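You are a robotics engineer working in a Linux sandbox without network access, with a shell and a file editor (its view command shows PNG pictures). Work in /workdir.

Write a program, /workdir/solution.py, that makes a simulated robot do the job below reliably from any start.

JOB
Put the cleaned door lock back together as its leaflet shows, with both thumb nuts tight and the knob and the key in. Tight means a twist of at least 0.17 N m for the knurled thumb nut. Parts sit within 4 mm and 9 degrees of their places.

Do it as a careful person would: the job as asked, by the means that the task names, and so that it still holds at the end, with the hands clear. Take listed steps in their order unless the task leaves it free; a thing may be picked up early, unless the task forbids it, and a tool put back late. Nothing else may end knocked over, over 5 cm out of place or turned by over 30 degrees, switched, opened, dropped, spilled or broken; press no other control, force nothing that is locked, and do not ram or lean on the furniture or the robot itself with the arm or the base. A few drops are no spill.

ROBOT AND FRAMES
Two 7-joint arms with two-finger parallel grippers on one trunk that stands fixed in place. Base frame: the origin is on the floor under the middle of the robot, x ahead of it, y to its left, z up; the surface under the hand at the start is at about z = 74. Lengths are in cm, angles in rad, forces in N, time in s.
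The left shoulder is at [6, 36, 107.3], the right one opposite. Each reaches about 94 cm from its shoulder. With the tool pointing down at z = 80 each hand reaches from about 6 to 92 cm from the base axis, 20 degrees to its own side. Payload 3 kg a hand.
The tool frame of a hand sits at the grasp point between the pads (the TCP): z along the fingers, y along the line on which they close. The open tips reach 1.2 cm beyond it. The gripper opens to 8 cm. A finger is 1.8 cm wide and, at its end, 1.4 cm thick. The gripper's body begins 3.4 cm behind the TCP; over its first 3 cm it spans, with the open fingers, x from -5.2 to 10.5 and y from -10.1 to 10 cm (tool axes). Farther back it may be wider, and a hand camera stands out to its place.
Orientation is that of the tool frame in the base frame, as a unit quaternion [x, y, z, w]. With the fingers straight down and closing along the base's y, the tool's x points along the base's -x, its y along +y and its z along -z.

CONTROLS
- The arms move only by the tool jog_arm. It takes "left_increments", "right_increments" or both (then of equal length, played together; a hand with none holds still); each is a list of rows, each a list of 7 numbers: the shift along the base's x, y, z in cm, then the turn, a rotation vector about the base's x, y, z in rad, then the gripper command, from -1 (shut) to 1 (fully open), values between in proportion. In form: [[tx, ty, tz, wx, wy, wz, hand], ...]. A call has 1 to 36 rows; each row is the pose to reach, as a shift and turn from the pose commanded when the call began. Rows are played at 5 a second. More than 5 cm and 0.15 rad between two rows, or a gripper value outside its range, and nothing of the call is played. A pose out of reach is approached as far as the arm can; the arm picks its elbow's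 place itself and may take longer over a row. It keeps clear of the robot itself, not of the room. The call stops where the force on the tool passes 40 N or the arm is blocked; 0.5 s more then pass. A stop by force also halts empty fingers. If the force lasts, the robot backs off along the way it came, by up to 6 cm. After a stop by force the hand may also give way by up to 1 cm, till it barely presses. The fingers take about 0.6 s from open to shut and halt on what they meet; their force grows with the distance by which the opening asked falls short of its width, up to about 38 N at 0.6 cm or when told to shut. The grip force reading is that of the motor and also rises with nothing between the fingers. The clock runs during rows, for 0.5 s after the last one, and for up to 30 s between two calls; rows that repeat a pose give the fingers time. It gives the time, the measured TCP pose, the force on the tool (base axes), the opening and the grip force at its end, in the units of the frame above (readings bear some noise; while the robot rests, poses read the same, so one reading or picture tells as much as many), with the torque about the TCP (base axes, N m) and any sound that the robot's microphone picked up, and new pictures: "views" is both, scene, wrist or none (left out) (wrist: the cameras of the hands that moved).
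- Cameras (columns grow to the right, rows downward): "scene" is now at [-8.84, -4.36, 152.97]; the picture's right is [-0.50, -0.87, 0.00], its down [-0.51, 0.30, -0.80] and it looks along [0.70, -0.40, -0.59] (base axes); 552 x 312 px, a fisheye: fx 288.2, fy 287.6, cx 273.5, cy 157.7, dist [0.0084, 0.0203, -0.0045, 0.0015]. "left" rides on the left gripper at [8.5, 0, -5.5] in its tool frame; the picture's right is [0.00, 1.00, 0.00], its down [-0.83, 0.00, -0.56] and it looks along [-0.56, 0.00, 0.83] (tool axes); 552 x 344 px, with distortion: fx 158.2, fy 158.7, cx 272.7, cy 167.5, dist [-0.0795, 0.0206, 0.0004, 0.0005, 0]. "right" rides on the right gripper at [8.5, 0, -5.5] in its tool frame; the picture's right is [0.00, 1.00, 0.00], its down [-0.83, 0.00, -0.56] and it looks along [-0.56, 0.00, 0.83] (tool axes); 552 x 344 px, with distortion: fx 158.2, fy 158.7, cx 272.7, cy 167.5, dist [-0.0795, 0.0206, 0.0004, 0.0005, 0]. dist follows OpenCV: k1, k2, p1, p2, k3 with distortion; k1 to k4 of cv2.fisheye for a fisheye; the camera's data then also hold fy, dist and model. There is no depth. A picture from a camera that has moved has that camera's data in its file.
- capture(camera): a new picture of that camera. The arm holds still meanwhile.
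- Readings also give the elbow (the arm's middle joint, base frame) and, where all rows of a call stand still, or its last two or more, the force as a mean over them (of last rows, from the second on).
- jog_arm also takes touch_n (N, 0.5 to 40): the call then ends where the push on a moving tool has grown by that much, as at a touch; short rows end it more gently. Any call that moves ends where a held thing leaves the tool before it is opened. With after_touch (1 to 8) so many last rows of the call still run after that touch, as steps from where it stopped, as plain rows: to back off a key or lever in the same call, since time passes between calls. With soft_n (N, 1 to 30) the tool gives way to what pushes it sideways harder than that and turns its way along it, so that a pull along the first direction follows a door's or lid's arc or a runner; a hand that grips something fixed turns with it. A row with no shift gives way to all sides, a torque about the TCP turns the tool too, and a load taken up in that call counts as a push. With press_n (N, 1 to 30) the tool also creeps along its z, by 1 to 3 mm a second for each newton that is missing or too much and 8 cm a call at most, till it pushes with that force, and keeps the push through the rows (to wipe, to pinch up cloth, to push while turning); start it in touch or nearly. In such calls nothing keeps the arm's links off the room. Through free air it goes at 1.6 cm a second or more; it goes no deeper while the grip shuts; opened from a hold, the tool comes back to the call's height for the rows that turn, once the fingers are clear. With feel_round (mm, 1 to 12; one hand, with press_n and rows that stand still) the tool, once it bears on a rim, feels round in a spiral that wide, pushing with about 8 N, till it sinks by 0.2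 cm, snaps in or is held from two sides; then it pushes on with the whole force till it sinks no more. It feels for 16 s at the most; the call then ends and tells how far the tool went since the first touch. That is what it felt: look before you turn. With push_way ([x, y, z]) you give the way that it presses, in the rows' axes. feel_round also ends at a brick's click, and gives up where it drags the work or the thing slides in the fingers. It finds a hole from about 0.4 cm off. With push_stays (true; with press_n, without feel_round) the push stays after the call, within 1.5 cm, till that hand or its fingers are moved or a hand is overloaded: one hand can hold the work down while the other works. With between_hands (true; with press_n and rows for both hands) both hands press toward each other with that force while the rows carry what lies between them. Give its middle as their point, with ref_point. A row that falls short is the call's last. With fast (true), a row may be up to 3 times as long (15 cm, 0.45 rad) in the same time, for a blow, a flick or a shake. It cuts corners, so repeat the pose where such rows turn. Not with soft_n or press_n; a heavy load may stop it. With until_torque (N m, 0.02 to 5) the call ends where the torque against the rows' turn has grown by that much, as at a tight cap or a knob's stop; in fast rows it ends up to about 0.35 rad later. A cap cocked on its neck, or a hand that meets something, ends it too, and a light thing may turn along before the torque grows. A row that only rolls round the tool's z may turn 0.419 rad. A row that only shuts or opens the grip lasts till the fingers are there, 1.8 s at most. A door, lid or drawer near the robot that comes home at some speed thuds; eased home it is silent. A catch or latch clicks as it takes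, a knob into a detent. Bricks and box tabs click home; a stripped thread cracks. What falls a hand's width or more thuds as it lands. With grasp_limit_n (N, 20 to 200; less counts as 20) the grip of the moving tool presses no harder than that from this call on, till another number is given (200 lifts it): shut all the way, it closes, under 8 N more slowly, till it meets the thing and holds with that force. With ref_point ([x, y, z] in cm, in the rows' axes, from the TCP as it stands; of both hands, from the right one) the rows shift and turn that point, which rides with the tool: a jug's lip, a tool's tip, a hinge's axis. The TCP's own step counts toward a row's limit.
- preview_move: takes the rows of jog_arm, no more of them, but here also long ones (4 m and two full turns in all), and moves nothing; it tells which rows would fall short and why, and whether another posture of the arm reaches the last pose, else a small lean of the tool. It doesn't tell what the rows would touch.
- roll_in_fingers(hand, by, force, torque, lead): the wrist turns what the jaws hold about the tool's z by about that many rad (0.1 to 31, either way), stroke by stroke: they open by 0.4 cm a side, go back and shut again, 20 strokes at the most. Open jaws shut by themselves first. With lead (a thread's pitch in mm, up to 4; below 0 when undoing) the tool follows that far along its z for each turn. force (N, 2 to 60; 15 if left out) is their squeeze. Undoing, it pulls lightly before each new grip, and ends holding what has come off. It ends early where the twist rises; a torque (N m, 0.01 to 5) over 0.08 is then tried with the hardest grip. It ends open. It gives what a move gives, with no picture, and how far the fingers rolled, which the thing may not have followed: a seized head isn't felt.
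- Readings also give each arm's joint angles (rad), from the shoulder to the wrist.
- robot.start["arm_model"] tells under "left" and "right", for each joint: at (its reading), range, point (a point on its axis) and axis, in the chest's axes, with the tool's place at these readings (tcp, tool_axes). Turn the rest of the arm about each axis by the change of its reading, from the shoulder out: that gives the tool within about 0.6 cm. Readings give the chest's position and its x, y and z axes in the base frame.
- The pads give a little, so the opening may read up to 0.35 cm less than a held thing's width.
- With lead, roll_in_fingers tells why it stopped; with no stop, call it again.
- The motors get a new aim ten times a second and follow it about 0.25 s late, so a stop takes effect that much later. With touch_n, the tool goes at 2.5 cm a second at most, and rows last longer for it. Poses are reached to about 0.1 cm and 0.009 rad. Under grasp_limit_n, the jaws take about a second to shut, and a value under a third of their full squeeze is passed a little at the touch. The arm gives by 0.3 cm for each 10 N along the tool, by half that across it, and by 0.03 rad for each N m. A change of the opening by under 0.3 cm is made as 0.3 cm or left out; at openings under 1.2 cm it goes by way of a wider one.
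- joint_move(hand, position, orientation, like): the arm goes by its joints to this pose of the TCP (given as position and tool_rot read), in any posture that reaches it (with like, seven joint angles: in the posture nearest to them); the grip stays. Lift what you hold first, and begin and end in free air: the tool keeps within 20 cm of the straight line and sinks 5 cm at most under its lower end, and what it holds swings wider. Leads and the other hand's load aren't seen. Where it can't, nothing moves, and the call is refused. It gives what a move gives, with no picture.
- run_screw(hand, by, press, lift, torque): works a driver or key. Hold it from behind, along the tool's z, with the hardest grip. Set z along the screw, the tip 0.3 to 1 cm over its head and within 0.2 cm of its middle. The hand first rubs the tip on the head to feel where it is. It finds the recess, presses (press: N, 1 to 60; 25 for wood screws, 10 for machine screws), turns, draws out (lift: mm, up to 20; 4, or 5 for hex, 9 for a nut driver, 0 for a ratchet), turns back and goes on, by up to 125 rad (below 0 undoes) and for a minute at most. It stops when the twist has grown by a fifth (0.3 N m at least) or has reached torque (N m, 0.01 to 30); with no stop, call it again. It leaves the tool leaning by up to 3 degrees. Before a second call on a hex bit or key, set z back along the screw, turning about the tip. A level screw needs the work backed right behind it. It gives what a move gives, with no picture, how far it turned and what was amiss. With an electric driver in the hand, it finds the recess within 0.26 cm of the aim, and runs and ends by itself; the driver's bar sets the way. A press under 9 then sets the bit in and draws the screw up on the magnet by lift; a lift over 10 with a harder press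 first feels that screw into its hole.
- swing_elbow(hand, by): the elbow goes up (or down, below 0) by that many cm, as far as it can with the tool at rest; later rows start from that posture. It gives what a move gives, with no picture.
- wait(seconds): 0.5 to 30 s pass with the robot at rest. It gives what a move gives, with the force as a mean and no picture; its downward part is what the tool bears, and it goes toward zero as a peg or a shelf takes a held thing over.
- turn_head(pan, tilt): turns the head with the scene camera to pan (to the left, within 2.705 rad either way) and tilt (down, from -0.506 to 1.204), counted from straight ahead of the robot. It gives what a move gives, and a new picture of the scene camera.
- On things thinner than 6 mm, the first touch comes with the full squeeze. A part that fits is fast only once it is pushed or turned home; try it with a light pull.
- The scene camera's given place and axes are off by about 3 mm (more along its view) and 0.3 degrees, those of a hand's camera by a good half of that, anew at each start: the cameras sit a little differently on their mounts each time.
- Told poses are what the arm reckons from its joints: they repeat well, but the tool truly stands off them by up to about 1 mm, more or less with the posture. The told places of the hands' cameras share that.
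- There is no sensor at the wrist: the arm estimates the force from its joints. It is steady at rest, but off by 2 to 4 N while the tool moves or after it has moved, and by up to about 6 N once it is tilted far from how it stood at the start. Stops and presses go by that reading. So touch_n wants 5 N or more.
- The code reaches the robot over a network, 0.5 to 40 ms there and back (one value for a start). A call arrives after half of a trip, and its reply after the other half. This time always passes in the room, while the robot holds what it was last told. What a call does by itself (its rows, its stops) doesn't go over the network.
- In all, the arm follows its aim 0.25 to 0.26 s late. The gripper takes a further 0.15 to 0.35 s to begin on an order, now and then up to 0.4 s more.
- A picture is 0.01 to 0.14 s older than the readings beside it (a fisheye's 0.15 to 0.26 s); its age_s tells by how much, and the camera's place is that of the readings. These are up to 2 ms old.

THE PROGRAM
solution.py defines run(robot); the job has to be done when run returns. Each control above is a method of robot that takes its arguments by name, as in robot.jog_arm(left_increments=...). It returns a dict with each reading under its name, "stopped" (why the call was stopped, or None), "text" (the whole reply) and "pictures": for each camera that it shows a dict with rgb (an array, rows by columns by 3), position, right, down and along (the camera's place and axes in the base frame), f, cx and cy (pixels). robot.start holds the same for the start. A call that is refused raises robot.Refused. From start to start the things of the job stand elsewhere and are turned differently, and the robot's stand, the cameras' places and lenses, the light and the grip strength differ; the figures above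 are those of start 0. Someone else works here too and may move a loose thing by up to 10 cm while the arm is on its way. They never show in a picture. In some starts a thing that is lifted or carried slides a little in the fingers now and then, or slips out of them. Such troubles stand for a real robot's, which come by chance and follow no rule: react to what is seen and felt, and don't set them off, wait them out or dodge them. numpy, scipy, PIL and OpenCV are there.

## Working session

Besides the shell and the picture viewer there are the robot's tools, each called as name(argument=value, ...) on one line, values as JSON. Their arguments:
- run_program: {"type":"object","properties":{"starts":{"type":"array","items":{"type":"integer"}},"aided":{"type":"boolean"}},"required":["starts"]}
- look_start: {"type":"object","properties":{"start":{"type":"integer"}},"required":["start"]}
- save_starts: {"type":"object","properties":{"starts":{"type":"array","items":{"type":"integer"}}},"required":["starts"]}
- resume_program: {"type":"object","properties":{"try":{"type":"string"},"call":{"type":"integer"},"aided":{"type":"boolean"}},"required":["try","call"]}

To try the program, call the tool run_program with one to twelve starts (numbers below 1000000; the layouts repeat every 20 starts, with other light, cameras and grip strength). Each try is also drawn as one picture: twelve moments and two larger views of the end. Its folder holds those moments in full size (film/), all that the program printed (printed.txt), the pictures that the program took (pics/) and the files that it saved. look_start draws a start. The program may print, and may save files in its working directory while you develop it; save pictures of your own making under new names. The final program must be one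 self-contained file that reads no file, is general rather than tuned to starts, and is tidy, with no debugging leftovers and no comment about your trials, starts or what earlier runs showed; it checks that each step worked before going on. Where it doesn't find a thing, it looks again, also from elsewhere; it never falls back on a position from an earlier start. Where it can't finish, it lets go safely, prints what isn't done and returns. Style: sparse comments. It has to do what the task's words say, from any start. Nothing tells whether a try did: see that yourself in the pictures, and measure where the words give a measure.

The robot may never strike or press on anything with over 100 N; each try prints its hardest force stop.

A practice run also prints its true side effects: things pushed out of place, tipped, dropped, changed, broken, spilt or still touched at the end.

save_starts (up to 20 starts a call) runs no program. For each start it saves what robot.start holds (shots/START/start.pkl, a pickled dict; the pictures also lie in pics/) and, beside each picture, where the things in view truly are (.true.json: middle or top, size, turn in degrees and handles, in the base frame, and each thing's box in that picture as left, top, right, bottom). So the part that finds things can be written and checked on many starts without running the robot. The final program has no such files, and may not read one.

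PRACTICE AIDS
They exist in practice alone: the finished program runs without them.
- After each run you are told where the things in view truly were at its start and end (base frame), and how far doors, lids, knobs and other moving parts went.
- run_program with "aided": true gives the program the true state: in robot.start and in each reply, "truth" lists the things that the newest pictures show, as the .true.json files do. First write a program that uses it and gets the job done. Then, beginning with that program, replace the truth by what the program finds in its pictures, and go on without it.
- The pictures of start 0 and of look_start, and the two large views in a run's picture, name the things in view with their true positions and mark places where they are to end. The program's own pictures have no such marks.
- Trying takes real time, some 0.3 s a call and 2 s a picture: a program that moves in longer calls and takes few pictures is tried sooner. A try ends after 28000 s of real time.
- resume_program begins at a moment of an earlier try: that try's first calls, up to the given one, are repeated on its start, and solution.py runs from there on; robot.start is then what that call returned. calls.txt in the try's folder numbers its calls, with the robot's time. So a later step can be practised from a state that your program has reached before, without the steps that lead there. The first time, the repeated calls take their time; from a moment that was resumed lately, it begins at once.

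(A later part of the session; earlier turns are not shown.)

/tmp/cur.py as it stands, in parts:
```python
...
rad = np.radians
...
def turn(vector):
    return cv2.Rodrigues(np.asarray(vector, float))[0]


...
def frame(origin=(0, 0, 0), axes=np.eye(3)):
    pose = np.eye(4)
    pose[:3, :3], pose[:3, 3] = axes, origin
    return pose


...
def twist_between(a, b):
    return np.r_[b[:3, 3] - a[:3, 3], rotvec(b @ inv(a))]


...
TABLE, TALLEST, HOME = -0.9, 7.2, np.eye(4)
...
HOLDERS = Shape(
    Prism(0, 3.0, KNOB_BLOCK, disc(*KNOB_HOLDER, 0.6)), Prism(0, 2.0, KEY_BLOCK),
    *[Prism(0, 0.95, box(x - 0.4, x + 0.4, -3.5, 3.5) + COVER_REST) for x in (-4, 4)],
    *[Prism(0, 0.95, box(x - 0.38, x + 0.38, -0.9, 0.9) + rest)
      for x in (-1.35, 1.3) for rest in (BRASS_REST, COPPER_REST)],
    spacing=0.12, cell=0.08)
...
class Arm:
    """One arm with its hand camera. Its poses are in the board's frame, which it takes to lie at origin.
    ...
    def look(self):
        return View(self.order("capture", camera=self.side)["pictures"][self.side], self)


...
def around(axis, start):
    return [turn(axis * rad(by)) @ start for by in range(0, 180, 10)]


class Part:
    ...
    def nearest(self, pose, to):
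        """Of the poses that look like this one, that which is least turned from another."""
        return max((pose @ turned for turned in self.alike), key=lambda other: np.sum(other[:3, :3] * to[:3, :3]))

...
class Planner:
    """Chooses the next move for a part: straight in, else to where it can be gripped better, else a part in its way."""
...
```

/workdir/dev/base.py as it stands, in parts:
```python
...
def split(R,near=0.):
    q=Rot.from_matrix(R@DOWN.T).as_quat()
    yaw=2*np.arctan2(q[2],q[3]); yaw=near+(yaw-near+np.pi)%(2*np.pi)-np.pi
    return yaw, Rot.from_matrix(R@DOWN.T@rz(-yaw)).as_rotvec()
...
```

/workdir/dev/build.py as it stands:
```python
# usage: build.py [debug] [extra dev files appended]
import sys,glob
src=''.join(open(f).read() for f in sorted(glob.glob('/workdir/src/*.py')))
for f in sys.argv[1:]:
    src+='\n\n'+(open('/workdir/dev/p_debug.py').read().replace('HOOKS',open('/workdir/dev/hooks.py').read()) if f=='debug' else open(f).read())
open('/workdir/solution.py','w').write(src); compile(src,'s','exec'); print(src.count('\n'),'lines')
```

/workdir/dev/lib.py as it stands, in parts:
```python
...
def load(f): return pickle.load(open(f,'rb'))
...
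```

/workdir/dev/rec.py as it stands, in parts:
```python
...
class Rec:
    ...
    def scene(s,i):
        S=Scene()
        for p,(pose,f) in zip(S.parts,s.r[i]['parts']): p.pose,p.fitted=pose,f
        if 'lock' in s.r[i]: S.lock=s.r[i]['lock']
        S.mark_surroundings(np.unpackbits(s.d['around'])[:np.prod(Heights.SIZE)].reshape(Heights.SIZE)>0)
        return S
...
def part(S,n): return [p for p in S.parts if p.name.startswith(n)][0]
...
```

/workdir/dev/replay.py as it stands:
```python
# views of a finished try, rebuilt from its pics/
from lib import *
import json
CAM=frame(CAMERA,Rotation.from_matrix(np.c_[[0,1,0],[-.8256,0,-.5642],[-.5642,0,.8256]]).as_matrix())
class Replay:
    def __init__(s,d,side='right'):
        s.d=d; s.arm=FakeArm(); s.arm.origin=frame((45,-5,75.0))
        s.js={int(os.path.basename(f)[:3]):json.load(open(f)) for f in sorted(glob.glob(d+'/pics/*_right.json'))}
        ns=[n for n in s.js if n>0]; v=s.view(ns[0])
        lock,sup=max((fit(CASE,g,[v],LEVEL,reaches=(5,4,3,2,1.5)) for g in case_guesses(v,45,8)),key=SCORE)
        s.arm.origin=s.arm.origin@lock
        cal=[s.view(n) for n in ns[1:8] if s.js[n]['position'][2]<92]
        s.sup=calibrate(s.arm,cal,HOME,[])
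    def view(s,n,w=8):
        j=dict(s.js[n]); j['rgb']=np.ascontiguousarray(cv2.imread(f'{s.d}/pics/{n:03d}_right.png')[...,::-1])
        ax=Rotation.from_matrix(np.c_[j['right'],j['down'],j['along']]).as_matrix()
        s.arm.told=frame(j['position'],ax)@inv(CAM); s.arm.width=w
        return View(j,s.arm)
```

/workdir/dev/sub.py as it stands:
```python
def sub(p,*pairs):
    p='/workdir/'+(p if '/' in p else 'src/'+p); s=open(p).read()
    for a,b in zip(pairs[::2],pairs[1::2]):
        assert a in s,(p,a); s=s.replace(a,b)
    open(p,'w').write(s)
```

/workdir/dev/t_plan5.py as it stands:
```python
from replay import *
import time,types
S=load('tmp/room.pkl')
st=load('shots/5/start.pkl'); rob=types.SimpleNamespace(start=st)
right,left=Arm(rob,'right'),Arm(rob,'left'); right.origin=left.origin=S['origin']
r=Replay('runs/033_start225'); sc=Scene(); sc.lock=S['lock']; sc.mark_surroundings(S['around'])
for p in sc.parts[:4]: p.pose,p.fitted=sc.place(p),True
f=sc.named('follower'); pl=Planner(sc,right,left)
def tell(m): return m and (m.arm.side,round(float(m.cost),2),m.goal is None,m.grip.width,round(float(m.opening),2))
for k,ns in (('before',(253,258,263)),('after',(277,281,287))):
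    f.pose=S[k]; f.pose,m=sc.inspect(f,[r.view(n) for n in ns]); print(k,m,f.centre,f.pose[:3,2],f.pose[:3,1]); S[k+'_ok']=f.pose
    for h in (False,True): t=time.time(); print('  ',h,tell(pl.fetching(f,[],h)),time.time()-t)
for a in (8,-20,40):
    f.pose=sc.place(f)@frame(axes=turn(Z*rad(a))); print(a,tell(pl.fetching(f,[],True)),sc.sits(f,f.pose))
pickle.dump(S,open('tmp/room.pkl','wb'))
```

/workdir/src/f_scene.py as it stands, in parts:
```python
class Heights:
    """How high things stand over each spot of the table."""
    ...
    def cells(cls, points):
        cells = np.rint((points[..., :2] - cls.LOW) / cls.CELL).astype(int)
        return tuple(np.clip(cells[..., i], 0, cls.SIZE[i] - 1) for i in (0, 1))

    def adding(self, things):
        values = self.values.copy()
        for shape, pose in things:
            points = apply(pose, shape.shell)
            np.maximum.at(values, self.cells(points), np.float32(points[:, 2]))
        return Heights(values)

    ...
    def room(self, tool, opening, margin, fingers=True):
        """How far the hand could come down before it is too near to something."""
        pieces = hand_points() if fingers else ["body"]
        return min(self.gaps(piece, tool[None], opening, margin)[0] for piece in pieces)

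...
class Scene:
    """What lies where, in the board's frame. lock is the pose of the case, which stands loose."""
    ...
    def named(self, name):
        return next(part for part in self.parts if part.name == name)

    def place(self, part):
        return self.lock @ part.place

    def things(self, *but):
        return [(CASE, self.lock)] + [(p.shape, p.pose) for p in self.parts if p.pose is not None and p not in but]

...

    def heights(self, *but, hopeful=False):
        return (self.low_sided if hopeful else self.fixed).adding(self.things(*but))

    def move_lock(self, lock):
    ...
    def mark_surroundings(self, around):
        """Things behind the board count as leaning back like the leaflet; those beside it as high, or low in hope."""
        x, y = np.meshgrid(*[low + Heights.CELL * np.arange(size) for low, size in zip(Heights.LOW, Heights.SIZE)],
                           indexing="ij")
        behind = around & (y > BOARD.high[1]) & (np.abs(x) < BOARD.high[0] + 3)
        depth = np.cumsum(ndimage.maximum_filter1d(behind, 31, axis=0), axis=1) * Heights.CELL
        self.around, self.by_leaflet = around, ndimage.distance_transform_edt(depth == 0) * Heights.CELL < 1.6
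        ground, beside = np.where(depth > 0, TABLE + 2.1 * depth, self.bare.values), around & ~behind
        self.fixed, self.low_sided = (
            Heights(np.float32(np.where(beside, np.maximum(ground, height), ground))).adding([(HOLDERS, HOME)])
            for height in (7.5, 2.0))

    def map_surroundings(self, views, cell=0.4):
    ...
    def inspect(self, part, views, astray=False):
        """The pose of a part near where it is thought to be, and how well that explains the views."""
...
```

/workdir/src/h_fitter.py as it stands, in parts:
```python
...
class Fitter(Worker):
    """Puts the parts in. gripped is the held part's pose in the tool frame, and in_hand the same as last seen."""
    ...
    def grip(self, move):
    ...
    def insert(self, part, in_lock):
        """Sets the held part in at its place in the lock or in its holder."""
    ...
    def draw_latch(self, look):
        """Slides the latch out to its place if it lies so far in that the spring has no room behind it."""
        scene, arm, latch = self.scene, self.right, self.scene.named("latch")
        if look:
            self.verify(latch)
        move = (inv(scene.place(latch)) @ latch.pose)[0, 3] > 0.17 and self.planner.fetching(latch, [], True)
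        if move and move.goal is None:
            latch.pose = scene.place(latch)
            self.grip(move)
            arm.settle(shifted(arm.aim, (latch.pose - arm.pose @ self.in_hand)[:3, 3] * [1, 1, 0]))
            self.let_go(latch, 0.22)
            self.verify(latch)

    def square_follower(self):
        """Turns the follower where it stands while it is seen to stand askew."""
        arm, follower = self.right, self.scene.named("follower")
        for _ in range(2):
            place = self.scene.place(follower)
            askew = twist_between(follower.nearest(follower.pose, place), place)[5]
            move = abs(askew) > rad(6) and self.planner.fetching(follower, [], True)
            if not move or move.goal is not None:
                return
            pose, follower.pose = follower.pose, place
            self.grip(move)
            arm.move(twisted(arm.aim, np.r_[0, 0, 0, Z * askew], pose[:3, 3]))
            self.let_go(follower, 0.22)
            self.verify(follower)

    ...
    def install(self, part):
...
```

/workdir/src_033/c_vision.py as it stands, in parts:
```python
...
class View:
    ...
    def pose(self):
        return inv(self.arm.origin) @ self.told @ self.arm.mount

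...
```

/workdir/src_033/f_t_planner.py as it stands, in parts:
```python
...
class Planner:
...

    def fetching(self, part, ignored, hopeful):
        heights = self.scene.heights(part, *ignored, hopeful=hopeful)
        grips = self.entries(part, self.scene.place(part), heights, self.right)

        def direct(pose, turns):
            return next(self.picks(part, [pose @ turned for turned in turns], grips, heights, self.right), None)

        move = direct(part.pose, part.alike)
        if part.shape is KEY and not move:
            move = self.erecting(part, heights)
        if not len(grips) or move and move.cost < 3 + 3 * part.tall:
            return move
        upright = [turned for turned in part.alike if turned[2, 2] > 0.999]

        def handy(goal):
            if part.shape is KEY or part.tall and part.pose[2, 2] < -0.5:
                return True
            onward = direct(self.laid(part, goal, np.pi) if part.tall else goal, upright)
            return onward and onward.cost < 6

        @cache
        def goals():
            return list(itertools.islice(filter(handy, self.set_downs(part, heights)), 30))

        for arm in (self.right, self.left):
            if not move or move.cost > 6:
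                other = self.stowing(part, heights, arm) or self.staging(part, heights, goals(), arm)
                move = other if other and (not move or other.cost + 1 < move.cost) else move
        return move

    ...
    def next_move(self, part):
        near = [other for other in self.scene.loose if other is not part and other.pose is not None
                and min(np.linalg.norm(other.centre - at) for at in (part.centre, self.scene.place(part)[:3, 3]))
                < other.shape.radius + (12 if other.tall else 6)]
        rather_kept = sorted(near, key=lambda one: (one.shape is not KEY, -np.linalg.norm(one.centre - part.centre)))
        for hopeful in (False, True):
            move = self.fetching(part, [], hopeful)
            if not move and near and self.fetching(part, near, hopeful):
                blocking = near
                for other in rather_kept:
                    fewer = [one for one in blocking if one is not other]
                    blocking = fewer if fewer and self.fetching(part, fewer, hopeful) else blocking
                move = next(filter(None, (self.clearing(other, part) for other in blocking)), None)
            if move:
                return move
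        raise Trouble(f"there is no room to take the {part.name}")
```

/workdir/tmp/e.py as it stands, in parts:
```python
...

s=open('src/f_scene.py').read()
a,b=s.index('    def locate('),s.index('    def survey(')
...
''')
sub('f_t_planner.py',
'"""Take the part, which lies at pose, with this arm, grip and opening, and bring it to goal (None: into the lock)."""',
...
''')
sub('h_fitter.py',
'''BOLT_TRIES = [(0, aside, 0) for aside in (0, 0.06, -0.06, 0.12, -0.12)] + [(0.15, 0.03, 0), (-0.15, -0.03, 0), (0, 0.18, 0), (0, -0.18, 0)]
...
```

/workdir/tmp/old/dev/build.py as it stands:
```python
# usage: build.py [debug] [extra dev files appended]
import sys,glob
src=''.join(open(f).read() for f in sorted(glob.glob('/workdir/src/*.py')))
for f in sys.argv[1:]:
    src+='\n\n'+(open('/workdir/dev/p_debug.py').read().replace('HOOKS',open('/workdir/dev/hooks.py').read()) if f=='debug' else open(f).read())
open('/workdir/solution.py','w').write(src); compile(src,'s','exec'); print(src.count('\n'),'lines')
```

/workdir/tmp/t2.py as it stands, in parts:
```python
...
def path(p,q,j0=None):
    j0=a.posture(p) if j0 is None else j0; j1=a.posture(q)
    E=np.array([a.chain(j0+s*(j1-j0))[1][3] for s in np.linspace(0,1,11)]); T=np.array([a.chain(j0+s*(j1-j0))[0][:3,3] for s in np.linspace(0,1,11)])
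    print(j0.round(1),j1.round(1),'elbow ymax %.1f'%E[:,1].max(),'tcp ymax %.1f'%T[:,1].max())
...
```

```bash
cd /workdir && cat > tmp/edit.py <<'E'
import sys; sys.path.insert(0,'dev')
from sub import sub
sub('f_scene.py',
'''    def heights(self, *but, hopeful=False):
        return (self.low_sided if hopeful else self.fixed).adding(self.things(*but))
''','''    def heights(self, *but, hope=0):
        return self.outlooks[hope].adding(self.things(*but))
''',
'''        """Things behind the board count as leaning back like the leaflet; those beside it as high, or low in hope."""
''','''        """Things behind the board count as leaning back like the leaflet.

        Those beside it count as high; with more hope as low, and with the most also as smaller than they look.
        """
''',
'''        self.fixed, self.low_sided = (
            Heights(np.float32(np.where(beside, np.maximum(ground, height), ground))).adding([(HOLDERS, HOME)])
            for height in (7.5, 2.0))
''','''        inset = ndimage.distance_transform_edt(beside) * Heights.CELL
        self.outlooks = [
            Heights(np.float32(np.where(inset > edge, np.maximum(ground, height), ground))).adding([(HOLDERS, HOME)])
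            for height, edge in ((7.5, 0), (2.0, 0), (2.0, 0.9))]
''')
sub('f_t_planner.py',
'''    def fetching(self, part, ignored, hopeful):
        heights = self.scene.heights(part, *ignored, hopeful=hopeful)
''','''    def fetching(self, part, ignored=(), hope=1):
        heights = self.scene.heights(part, *ignored, hope=hope)
''',
'''        for hopeful in (False, True):
            move = self.fetching(part, [], hopeful)
            if not move and near and self.fetching(part, near, hopeful):
''','''        for hope in range(len(self.scene.outlooks)):
            move = self.fetching(part, [], hope)
            if not move and near and self.fetching(part, near, hope):
''','''self.fetching(part, fewer, hopeful)''','''self.fetching(part, fewer, hope)''')
sub('h_fitter.py','self.planner.fetching(latch, [], True)','self.planner.fetching(latch)','self.planner.fetching(follower, [], True)','self.planner.fetching(follower)')
E
python tmp/edit.py; grep -n "low_sided\|\.fixed\|hopeful" src/*.py
sed -i 's/for h in (False,True)/for h in (0,1,2)/; s/pl.fetching(f,\[\],True)/pl.fetching(f)/' dev/t_plan5.py
cat >> dev/t_plan5.py <<'E'
# colour of the surroundings left out
old=Scene.hull
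def hull(self,*a,**k):
    h=old(self,*a,**k); h.values[self.around[Heights.cells(h.grid)]]=0; return h
for H in (old,hull):
  Scene.hull=H
  for k,ns in (('before',(253,258,263)),('after',(277,281,287)),('after',(291,295,300))):
    f.pose=S[k+'_ok']; f.pose,m=sc.inspect(f,[r.view(n) for n in ns]); print(k,m,f.centre,f.pose[:3,2],f.pose[:3,1])
E
timeout 250 python dev/t_plan5.py; grep -n "def showing" -A22 src/c_vision.py
```

```text
before 0.9489084012085032 [ 28.162 -12.948  -0.055] [ 0.942  0.331 -0.059] [-0.314  0.929  0.198]
   0 ('right', 17.49, False, np.float64(2.7), 3.2) 1.073364019393921
   1 ('left', 10.09, False, np.float64(2.7), 3.2) 4.201149225234985
   2 ('left', 7.13, False, np.float64(1.64), 2.14) 4.054017782211304
after 0.6351036148554928 [ 29.715 -12.823  -0.116] [0.94  0.341 0.02 ] [-0.324  0.873  0.365]
   0 None 0.939694881439209
   1 None 4.160560131072998
   2 None 4.896779537200928
8 ('right', 1.8, True, np.float64(1.64), 2.14) True
-20 ('right', 1.8, True, np.float64(1.64), 2.14) True
40 ('right', 1.8, True, np.float64(1.64), 2.14) True
before 0.950181504943508 [ 28.155 -12.956  -0.064] [ 0.943  0.329 -0.053] [-0.312  0.928  0.206]
after 0.634676128505266 [ 29.717 -12.823  -0.117] [0.939 0.343 0.021] [-0.327  0.872  0.365]
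after 0.7222135525917056 [ 29.697 -12.822  -0.052] [0.945 0.323 0.051] [-0.319  0.88   0.352]
before 0.950181504943508 [ 28.155 -12.956  -0.064] [ 0.943  0.329 -0.053] [-0.312  0.928  0.206]
after 0.6346987190161434 [ 29.717 -12.823  -0.117] [0.939 0.343 0.021] [-0.327  0.872  0.365]
after 0.7222135525917056 [ 29.697 -12.822  -0.052] [0.945 0.323 0.051] [-0.319  0.88   0.352]
85:    def showing(self, material, shape=None):
86-        """How much each pixel shows a material and how much it counts. Things far wider than the shape hardly do."""
87-        shown, counted = self.colours[material] * self.unblocked, self.unblocked
88-        if shape is not None:
89-            reach = (np.median(shape.high - shape.low) / 2 + 0.7) * self.focal[0] / max(self.eye[2] - shape.high[2], 5)
90-            covered = (self.colours["wood"] + self.colours["table"]) * self.unblocked < 0.5
91-            inner = cv2.distanceTransform(np.uint8(covered), cv2.DIST_L2, 3) > reach
92-            small = cv2.distanceTransform(np.uint8(~inner), cv2.DIST_L2, 3) > 1.25 * reach + 2
93-            shown, counted = shown * small, counted * np.float32(np.where(small | ~covered, 1, 0.3))
94-        return np.dstack([shown, counted])
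95-
96-    def coils(self, pose, others):
97-        """How plainly a spring's coils show at a pose, from 0 to 1."""
98-        points = apply(pose, SPRING.centre + np.outer(np.linspace(-1.1, 1.1, 45), X))
99-        points += 0.5 * unit(np.cross(np.cross(pose[:3, 0], self.eye - points[0]), pose[:3, 0]))
100-        light = sample(self.features, self.project(points), cv2.INTER_CUBIC)[:, 0]
101-        ripple = np.abs(light - ndimage.uniform_filter1d(light, 7)) * self.sees(points, others)
102-        return ramp(np.median(ripple), 0.006, 0.014)
103-
104-    def outline(self, shape, pose, others):
105-        """The points of a shape's edges that this view should show, and the normals to them in the picture."""
106-        points, tangents = shape.edges(apply(inv(pose), self.eye))
107-        placed = apply(pose, points)
```

```bash
cd /workdir && cat > dev/t_plan6.py <<'E'
from replay import *
import time,types,sys
S=load('tmp/room.pkl')
st=load('shots/5/start.pkl'); rob=types.SimpleNamespace(start=st)
right,left=Arm(rob,'right'),Arm(rob,'left'); right.origin=left.origin=S['origin']
sc=Scene(); sc.lock=S['lock']; sc.mark_surroundings(S['around'])
for p in sc.parts[:4]: p.pose,p.fitted=sc.place(p),True
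f=sc.named('follower'); pl=Planner(sc,right,left); f.pose=S['after_ok']
def tell(m): return m and (m.arm.side,round(float(m.cost),2),m.goal is None,m.grip.width,round(float(m.opening),2),(m.pose@m.grip.tool)[:3,2],(m.pose@m.grip.tool)[:3,3])
i,j=Heights.cells(f.centre); print('around from x',np.argmax(S['around'][:,j][700:])*.1+70-52)
inset=ndimage.distance_transform_edt(S['around'])*.1
for hgt,e in ((2,1.3),(2,1.8),(1.2,.5),(1.2,.9),(1.2,1.3),(2,9)):
    sc.outlooks[2]=Heights(np.float32(np.where(inset>e,hgt,sc.bare.values))).adding([(HOLDERS,HOME)])
    print(hgt,e,tell(pl.fetching(f,[],2)),flush=True)
E
timeout 250 python dev/t_plan6.py
```

```text
around from x 30.400000000000006
2 1.3 None
2 1.8 ('right', 15.88, False, np.float64(1.58), 2.08, array([ 0.144,  0.202, -0.969]), array([ 29.3  , -12.454,   1.162]))
1.2 0.5 None
1.2 0.9 None
1.2 1.3 None
2 9 ('right', 3.49, False, np.float64(1.64), 3.44, array([-0.156, -0.031, -0.987]), array([ 30.893, -12.415,   0.637]))
```

```bash
cd /workdir && sed -i 's/(2.0, 0.9))\]/(2.0, 1.2))]/' src/f_scene.py && cat > dev/r_square.py <<'E'


def run(robot):
    fitter = Fitter(robot)
    scene = fitter.scene
    follower = scene.named("follower")
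    insert, capture = fitter.insert, robot.capture
    crook = 22 if robot.start["left_position"][1] % 0.2 < 0.1 else -22

    def crooked(part, in_lock):
        place = part.place
        if part is follower:
            part.place = place @ frame(axes=turn(Z * rad(crook)))
        try:
            insert(part, in_lock)
        finally:
            part.place = place

    def report(label):
        truth = [t for t in capture(camera="right").get("truth", []) if "follower" in str(t)]
        seen = np.degrees(twist_between(scene.place(follower), follower.nearest(follower.pose, scene.place(follower)))[5])
        print(label, "seen %.1f" % seen, follower.fitted, str(truth)[:200])

    verify = fitter.verify

    def verifying(part):
        done = verify(part)
        if part is follower:
            report(f"verify {done}")
        return done

    fitter.insert, fitter.verify = crooked, verifying
    print("crook", crook)
    for name in ("latch", "follower", "spring"):
        fitter.install(scene.named(name))
    report("end")
    raise RuntimeError("practice only")
E
awk 'length>120' src/*.py; python dev/build.py dev/r_square.py
```

```text
2291 lines
```

run_program(starts=[225,236], aided=true)

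```text
start 225: the program crashed; ended at 584 s after 290 calls; force stops 1, the hardest at 40 N; side effects: none; picture: runs/034_start225/film.png
truly, at the start (base frame, cm): brass latch bolt middle [39.6, 18.1, 75.7], turned 92.0 degrees; brass follower middle [35.1, -34.7, 74.8], turned -161.0 degrees; coil spring middle [40.2, -3.8, 75.5], turned -175.0 degrees; blued dead bolt middle [32.7, 4.0, 75.7], turned 131.0 degrees; brass lever middle [42.0, -21.5, 76.1], turned -90.0 degrees; copper lever middle [36.0, -21.5, 76.1], turned -90.0 degrees; black lock cover middle [54.5, 11.5, 76.6], turned -90.0 degrees; brass door knob middle [58.7, -15.2, 78.1], turned -177.0 degrees; old door key middle [51.3, -29.1, 78.3], turned -90.0 degrees; knurled thumb nut middle [58.0, -27.3, 75.5], turned 103.0 degrees; knurled thumb nut middle [55.6, -31.7, 75.5], turned -148.0 degrees; folded grey t-shirt middle [55.6, -46.3, 77.1], turned -89.0 degrees; folded grey t-shirt middle [55.4, -47.1, 75.0], turned -91.0 degrees; black lock case middle [48.0, -6.5, 76.4], turned -90.0 degrees; scrap tray middle [34.9, -43.3, 75.1], turned -90.0 degrees; pale plywood board middle [45.0, -6.5, 75.9], turned -90.0 degrees
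truly, at the end (base frame, cm): brass latch bolt middle [50.5, -3.9, 76.1], turned -90.0 degrees; brass follower middle [50.5, -8.6, 76.1], turned -85.0 degrees; coil spring middle [50.5, -11.8, 75.9], turned 90.0 degrees; blued dead bolt middle [32.7, 4.0, 75.7], turned 131.0 degrees; brass lever middle [42.0, -21.5, 76.1], turned -90.0 degrees; copper lever middle [36.0, -21.5, 76.1], turned -90.0 degrees; black lock cover middle [54.5, 11.5, 76.6], turned -90.0 degrees; brass door knob middle [56.5, -24.5, 76.4], turned -99.0 degrees; old door key middle [51.3, -29.1, 78.3], turned -90.0 degrees; knurled thumb nut middle [58.0, -29.6, 76.1], turned -40.0 degrees; knurled thumb nut middle [55.6, -31.7, 75.5], turned -148.0 degrees; black lock case middle [48.1, -6.5, 76.4], turned -90.0 degrees; pale plywood board middle [45.0, -6.5, 75.9], turned -90.0 degrees; door lock leaflet middle [73.9, -6.3, 87.3], turned -91.0 degrees; teal t-shirt middle [59.3, 36.3, 77.9], its own corners (two of the hem, then the upper outer ends) [[62.0, 32.1, 74.5], [58.3, 36.1, 74.5], [62.1, 47.8, 74.5], [62.9, 39.3, 74.5]], the middle of its top edge [61.4, 39.5, 80.2], 16% lying open; white wash basket middle [58.5, 37.5, 77.7], turned -90.0 degrees
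crook 22
the grip on the follower failed
verify True seen 16.3 False [{'name': 'brass follower', 'centre': [50.4, -8.7, 76.1], 'size': [1.7, 2.8, 1.6], 'yaw': -70.0, 'tilt': 0, 'foot_top_z': [75.3, 76.9]}]
verify True seen 4.2 True [{'name': 'brass follower', 'centre': [50.4, -8.6, 76.1], 'size': [1.7, 2.8, 1.6], 'yaw': -86.0, 'tilt': 0, 'foot_top_z': [75.3, 76.9]}]
end seen 0.2 True [{'name': 'brass follower', 'centre': [50.5, -8.6, 76.1], 'size': [1.7, 2.8, 1.6], 'yaw': -85.0, 'tilt': 0, 'foot_top_z': [75.3, 76.9]}]
Traceback (most recent call last):
  File "solution.py", line 2291, in run
    raise RuntimeError("practice only")
RuntimeError: practice only

start 236: the program crashed; ended at 403 s after 217 calls; force stops 0; side effects: none; picture: runs/034_start236/film.png
truly, at the start (base frame, cm): brass latch bolt middle [39.9, 12.5, 75.7], turned 95.0 degrees; brass follower middle [27.7, 6.1, 75.2], turned -97.0 degrees; coil spring middle [62.3, -5.7, 74.6], turned -90.0 degrees; blued dead bolt middle [31.8, -2.5, 75.7], turned 11.0 degrees; brass lever middle [42.0, -21.5, 76.1], turned -90.0 degrees; copper lever middle [36.0, -21.5, 76.1], turned -90.0 degrees; black lock cover middle [54.5, 11.5, 76.6], turned -90.0 degrees; brass door knob middle [58.7, -24.6, 78.1], turned 82.0 degrees; old door key middle [51.2, -29.1, 78.3], turned -90.0 degrees; knurled thumb nut middle [29.4, -26.5, 75.5], turned 72.0 degrees; knurled thumb nut middle [27.5, -11.0, 74.9], turned -48.0 degrees; door lock leaflet middle [76.8, -0.7, 87.3], turned -85.0 degrees; teal t-shirt middle [59.3, 36.3, 77.9], its own corners (two of the hem, then the upper outer ends) [[62.0, 32.1, 74.5], [58.3, 36.1, 74.5], [62.1, 47.7, 74.5], [62.9, 39.3, 74.5]], the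 middle of its top edge [61.4, 39.5, 80.2], 16% lying open; folded grey t-shirt middle [55.6, -46.3, 77.1], turned -89.0 degrees; white wash basket middle [58.5, 37.5, 77.7], turned -90.0 degrees; folded grey t-shirt middle [55.4, -47.1, 75.0], turned -91.0 degrees
truly, at the end (base frame, cm): brass latch bolt middle [50.5, -4.1, 76.1], turned -90.0 degrees; brass follower middle [50.5, -8.8, 76.1], turned -88.0 degrees; coil spring middle [50.4, -12.0, 75.9], turned -90.0 degrees; blued dead bolt middle [31.8, -2.5, 75.7], turned 11.0 degrees; brass lever middle [42.0, -21.5, 76.1], turned -90.0 degrees; copper lever middle [36.0, -21.5, 76.1], turned -90.0 degrees; black lock cover middle [54.5, 11.5, 76.6], turned -90.0 degrees; brass door knob middle [58.7, -24.6, 78.1], turned 82.0 degrees; old door key middle [51.2, -29.1, 78.3], turned -90.0 degrees; knurled thumb nut middle [29.4, -26.5, 75.5], turned 72.0 degrees; knurled thumb nut middle [27.5, -11.0, 74.9], turned -48.0 degrees; black lock case middle [48.1, -6.6, 76.4], turned -90.0 degrees; pale plywood board middle [45.0, -6.5, 75.9], turned -90.0 degrees; door lock leaflet middle [76.8, -0.7, 87.3], turned -85.0 degrees; folded grey t-shirt middle [55.6, -46.3, 77.1], turned -89.0 degrees; scrap tray middle [34.9, -43.3, 75.1], turned -90.0 degrees
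crook 22
the right arm was stopped on its way: stopped in row 2 (right hand): the held thing left the tool
verify True seen 19.1 False [{'name': 'brass follower', 'centre': [50.4, -8.7, 76.1], 'size': [1.7, 2.8, 1.6], 'yaw': -69.0, 'tilt': 0, 'foot_top_z': [75.3, 76.9]}]
verify True seen 2.6 True [{'name': 'brass follower', 'centre': [50.4, -8.7, 76.1], 'size': [1.7, 2.8, 1.6], 'yaw': -88.0, 'tilt': 0, 'foot_top_z': [75.3, 76.9]}]
end seen 2.8 True [{'name': 'brass follower', 'centre': [50.5, -8.8, 76.1], 'size': [1.7, 2.8, 1.6], 'yaw': -88.0, 'tilt': 0, 'foot_top_z': [75.3, 76.9]}]
Traceback (most recent call last):
  File "solution.py", line 2291, in run
    raise RuntimeError("practice only")
RuntimeError: practice only
```

```bash
cd /workdir && python dev/build.py
```

```text
2252 lines
```

View /workdir/runs/034_start225/film.png

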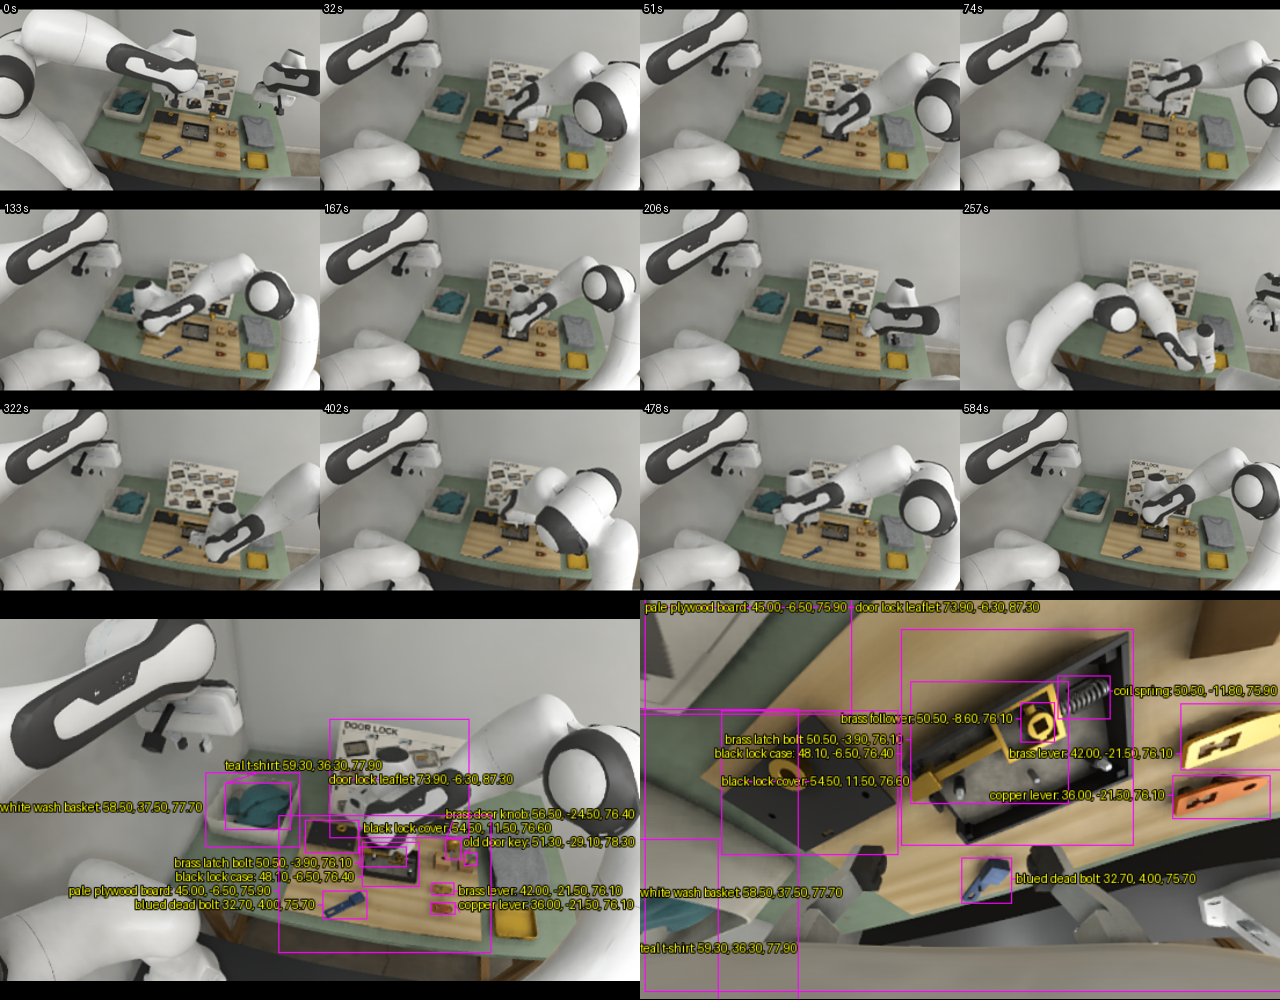

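```bash
cd /workdir && sed -n 60,230p runs/034_start225/calls.txt | awk '{printf "%s:%s:%s ", $1,$2,substr($4,1,3)} END{print ""}'; grep -v "jog_arm$\|capture$\|joint_move$" runs/034_start225/calls.txt | head; python - <<'E'
import cv2,numpy as np,json,glob
ims=[]
for f in sorted(glob.glob('runs/034_start225/pics/*.json')):
    n=f.split('/')[-1][:-5]
    if int(n[:3])<95 or int(n[:3])>260: continue
    im=cv2.resize(cv2.imread(f[:-4]+'png'),(276,172),interpolation=cv2.INTER_AREA); j=json.load(open(f))
    cv2.putText(im,f"{n} {np.round(j['position']).astype(int)}",(3,14),0,.45,(0,0,255),1); ims.append(im)
ims+=[ims[0]*0]*(-len(ims)%7)
cv2.imwrite('tmp/p.png',np.vstack([np.hstack(ims[i:i+7]) for i in range(0,len(ims),7)]))
E
```

```text
60:140.9:cap 61:141.9:jog 62:144.4:jog 63:145.9:jog 64:147.8:jog 65:147.9:cap 66:149.1:jog 67:154.4:jog 68:157.6:jog 69:158.9:jog 70:158.9:cap 71:160.8:jog 72:160.8:cap 73:162.0:jog 74:167.4:jog 75:168.7:jog 76:170.6:jog 77:172.3:jog 78:173.2:jog 79:174.9:jog 80:174.9:cap 81:177.6:jog 82:177.6:cap 83:180.8:jog 84:180.8:cap 85:185.9:jog 86:185.9:cap 87:186.8:jog 88:189.8:joi 89:191.8:jog 90:191.8:cap 91:192.7:jog 92:194.2:joi 93:198.8:jog 94:198.8:cap 95:205.7:jog 96:207.3:joi 97:209.6:joi 98:212.2:joi 99:218.4:jog 100:219.1:jog 101:219.2:cap 102:221.8:jog 103:221.8:cap 104:224.9:jog 105:224.9:cap 106:226.5:jog 107:226.5:cap 108:231.8:jog 109:231.8:cap 110:237.3:jog 111:242.6:jog 112:244.3:jog 113:244.4:cap 114:250.8:jog 115:254.0:jog 116:254.0:cap 117:254.9:jog 118:257.5:jog 119:259.0:jog 120:260.9:jog 121:260.9:cap 122:262.1:jog 123:267.4:jog 124:269.9:jog 125:271.4:jog 126:274.7:jog 127:276.1:jog 128:277.6:jog 129:279.1:jog 130:281.5:joi 131:283.2:joi 132:286.3:joi 133:289.3:jog 134:289.4:cap 135:291.2:jog 136:291.2:cap 137:292.9:jog 138:292.9:cap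 139:300.8:jog 140:303.5:jog 141:303.5:cap 142:304.5:jog 143:307.0:jog 144:308.5:jog 145:310.1:jog 146:312.0:jog 147:313.2:jog 148:316.8:jog 149:316.8:cap 150:319.4:jog 151:319.4:cap 152:321.8:jog 153:321.8:cap 154:331.1:jog 155:333.8:jog 156:333.8:cap 157:334.7:jog 158:337.3:jog 159:338.2:jog 160:340.2:jog 161:340.2:cap 162:341.1:jog 163:346.4:jog 164:349.3:jog 165:350.8:jog 166:354.1:jog 167:355.6:jog 168:357.2:jog 169:358.2:jog 170:363.4:jog 171:363.4:cap 172:366.9:jog 173:366.9:cap 174:367.9:jog 175:368.7:joi 176:371.8:jog 177:371.9:cap 178:380.4:jog 179:382.9:jog 180:383.0:cap 181:383.9:jog 182:386.4:jog 183:388.0:jog 184:389.9:jog 185:389.9:cap 186:390.8:jog 187:396.2:jog 188:398.1:jog 189:398.1:cap 190:400.4:jog 191:400.4:cap 192:401.5:jog 193:402.4:jog 194:403.4:jog 195:404.3:jog 196:408.1:jog 197:409.6:jog 198:411.3:jog 199:412.1:jog 200:414.4:jog 201:414.5:cap 202:417.3:jog 203:417.4:cap 204:418.3:jog 205:420.7:joi 206:424.4:jog 207:424.4:cap 208:426.8:cap 209:428.6:jog 210:428.7:cap 211:430.7:jog 212:430.7:cap 213:432.6:jog 214:432.6:cap 215:438.5:jog 216:440.8:jog 217:440.8:cap 218:441.8:jog 219:442.7:jog 220:445.2:jog 221:446.7:jog 222:448.0:jog 223:449.6:jog 224:451.3:jog 225:452.1:jog 226:453.4:jog 227:453.4:cap 228:455.1:jog 229:455.1:cap 230:459.0:jog 
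```

View /workdir/tmp/p.png

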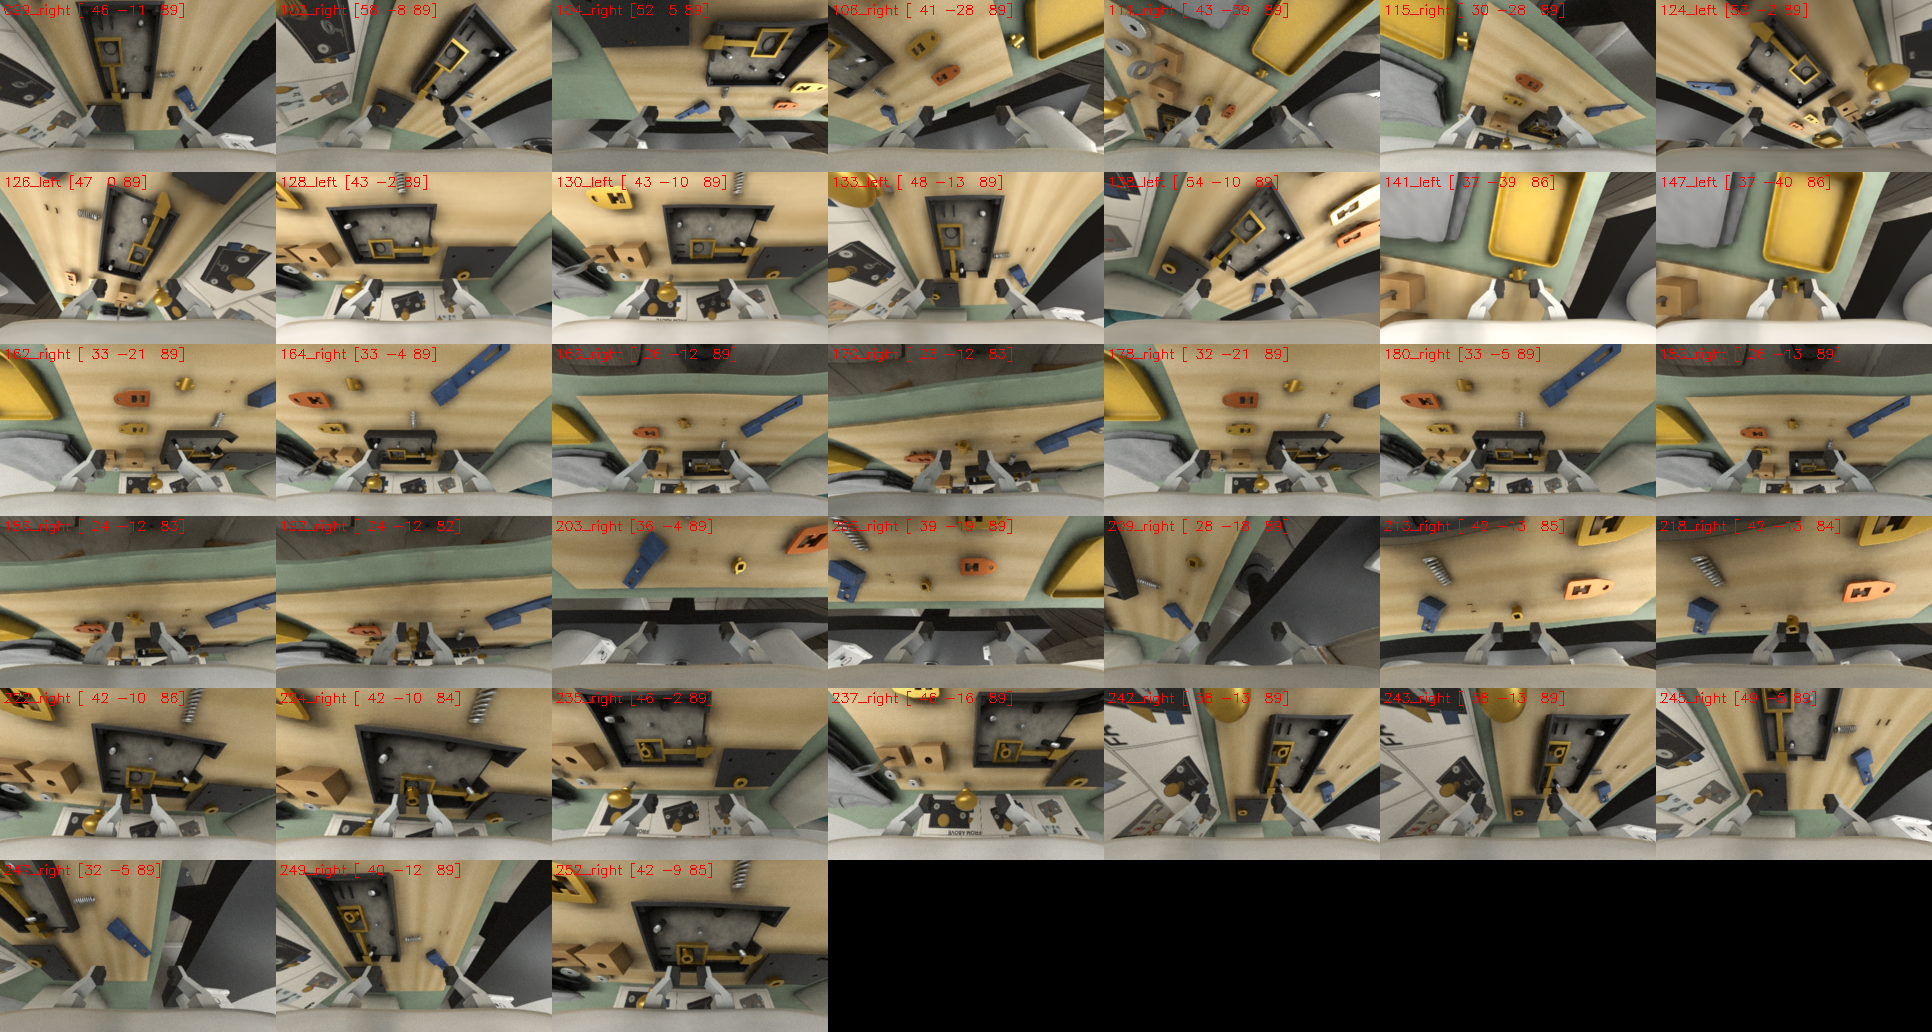

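```bash
cd /workdir && sed -n 230,300p runs/034_start225/calls.txt | awk '{printf "%s:%s:%s ", $1,$2,substr($4,1,3)} END{print ""}'; python - <<'E'
import cv2,numpy as np,json,glob
ims=[]
for f in sorted(glob.glob('runs/034_start225/pics/*.json')):
    n=f.split('/')[-1][:-5]
    if int(n[:3])<250: continue
    im=cv2.resize(cv2.imread(f[:-4]+'png'),(368,229),interpolation=cv2.INTER_AREA); j=json.load(open(f))
    cv2.putText(im,f"{n} {np.round(j['position']).astype(int)}",(3,14),0,.5,(0,0,255),1); ims.append(im)
ims+=[ims[0]*0]*(-len(ims)%5)
cv2.imwrite('tmp/p.png',np.vstack([np.hstack(ims[i:i+5]) for i in range(0,len(ims),5)]))
E
```

```text
230:459.0:jog 231:459.0:cap 232:461.3:cap 233:463.8:jog 234:463.9:cap 235:466.5:jog 236:466.5:cap 237:468.6:jog 238:468.6:cap 239:478.0:jog 240:479.5:jog 241:479.5:cap 242:481.8:jog 243:481.8:cap 244:484.0:jog 245:484.0:cap 246:486.4:jog 247:486.5:cap 248:488.7:jog 249:488.7:cap 250:491.7:jog 251:491.8:cap 252:524.5:jog 253:525.7:jog 254:525.7:cap 255:526.5:jog 256:528.2:jog 257:529.2:jog 258:529.2:cap 259:530.8:jog 260:530.9:cap 261:541.6:jog 262:542.9:jog 263:545.8:jog 264:545.8:cap 265:546.8:jog 266:549.3:jog 267:550.8:jog 268:552.8:jog 269:552.8:cap 270:553.8:jog 271:558.9:jog 272:558.9:cap 273:561.1:jog 274:561.1:cap 275:562.1:jog 276:563.0:jog 277:563.9:jog 278:564.9:jog 279:566.8:jog 280:570.5:jog 281:572.5:jog 282:574.2:jog 283:575.0:jog 284:576.5:jog 285:576.5:cap 286:579.1:jog 287:579.2:cap 288:582.0:jog 289:582.0:cap 290:584.4:cap 
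```

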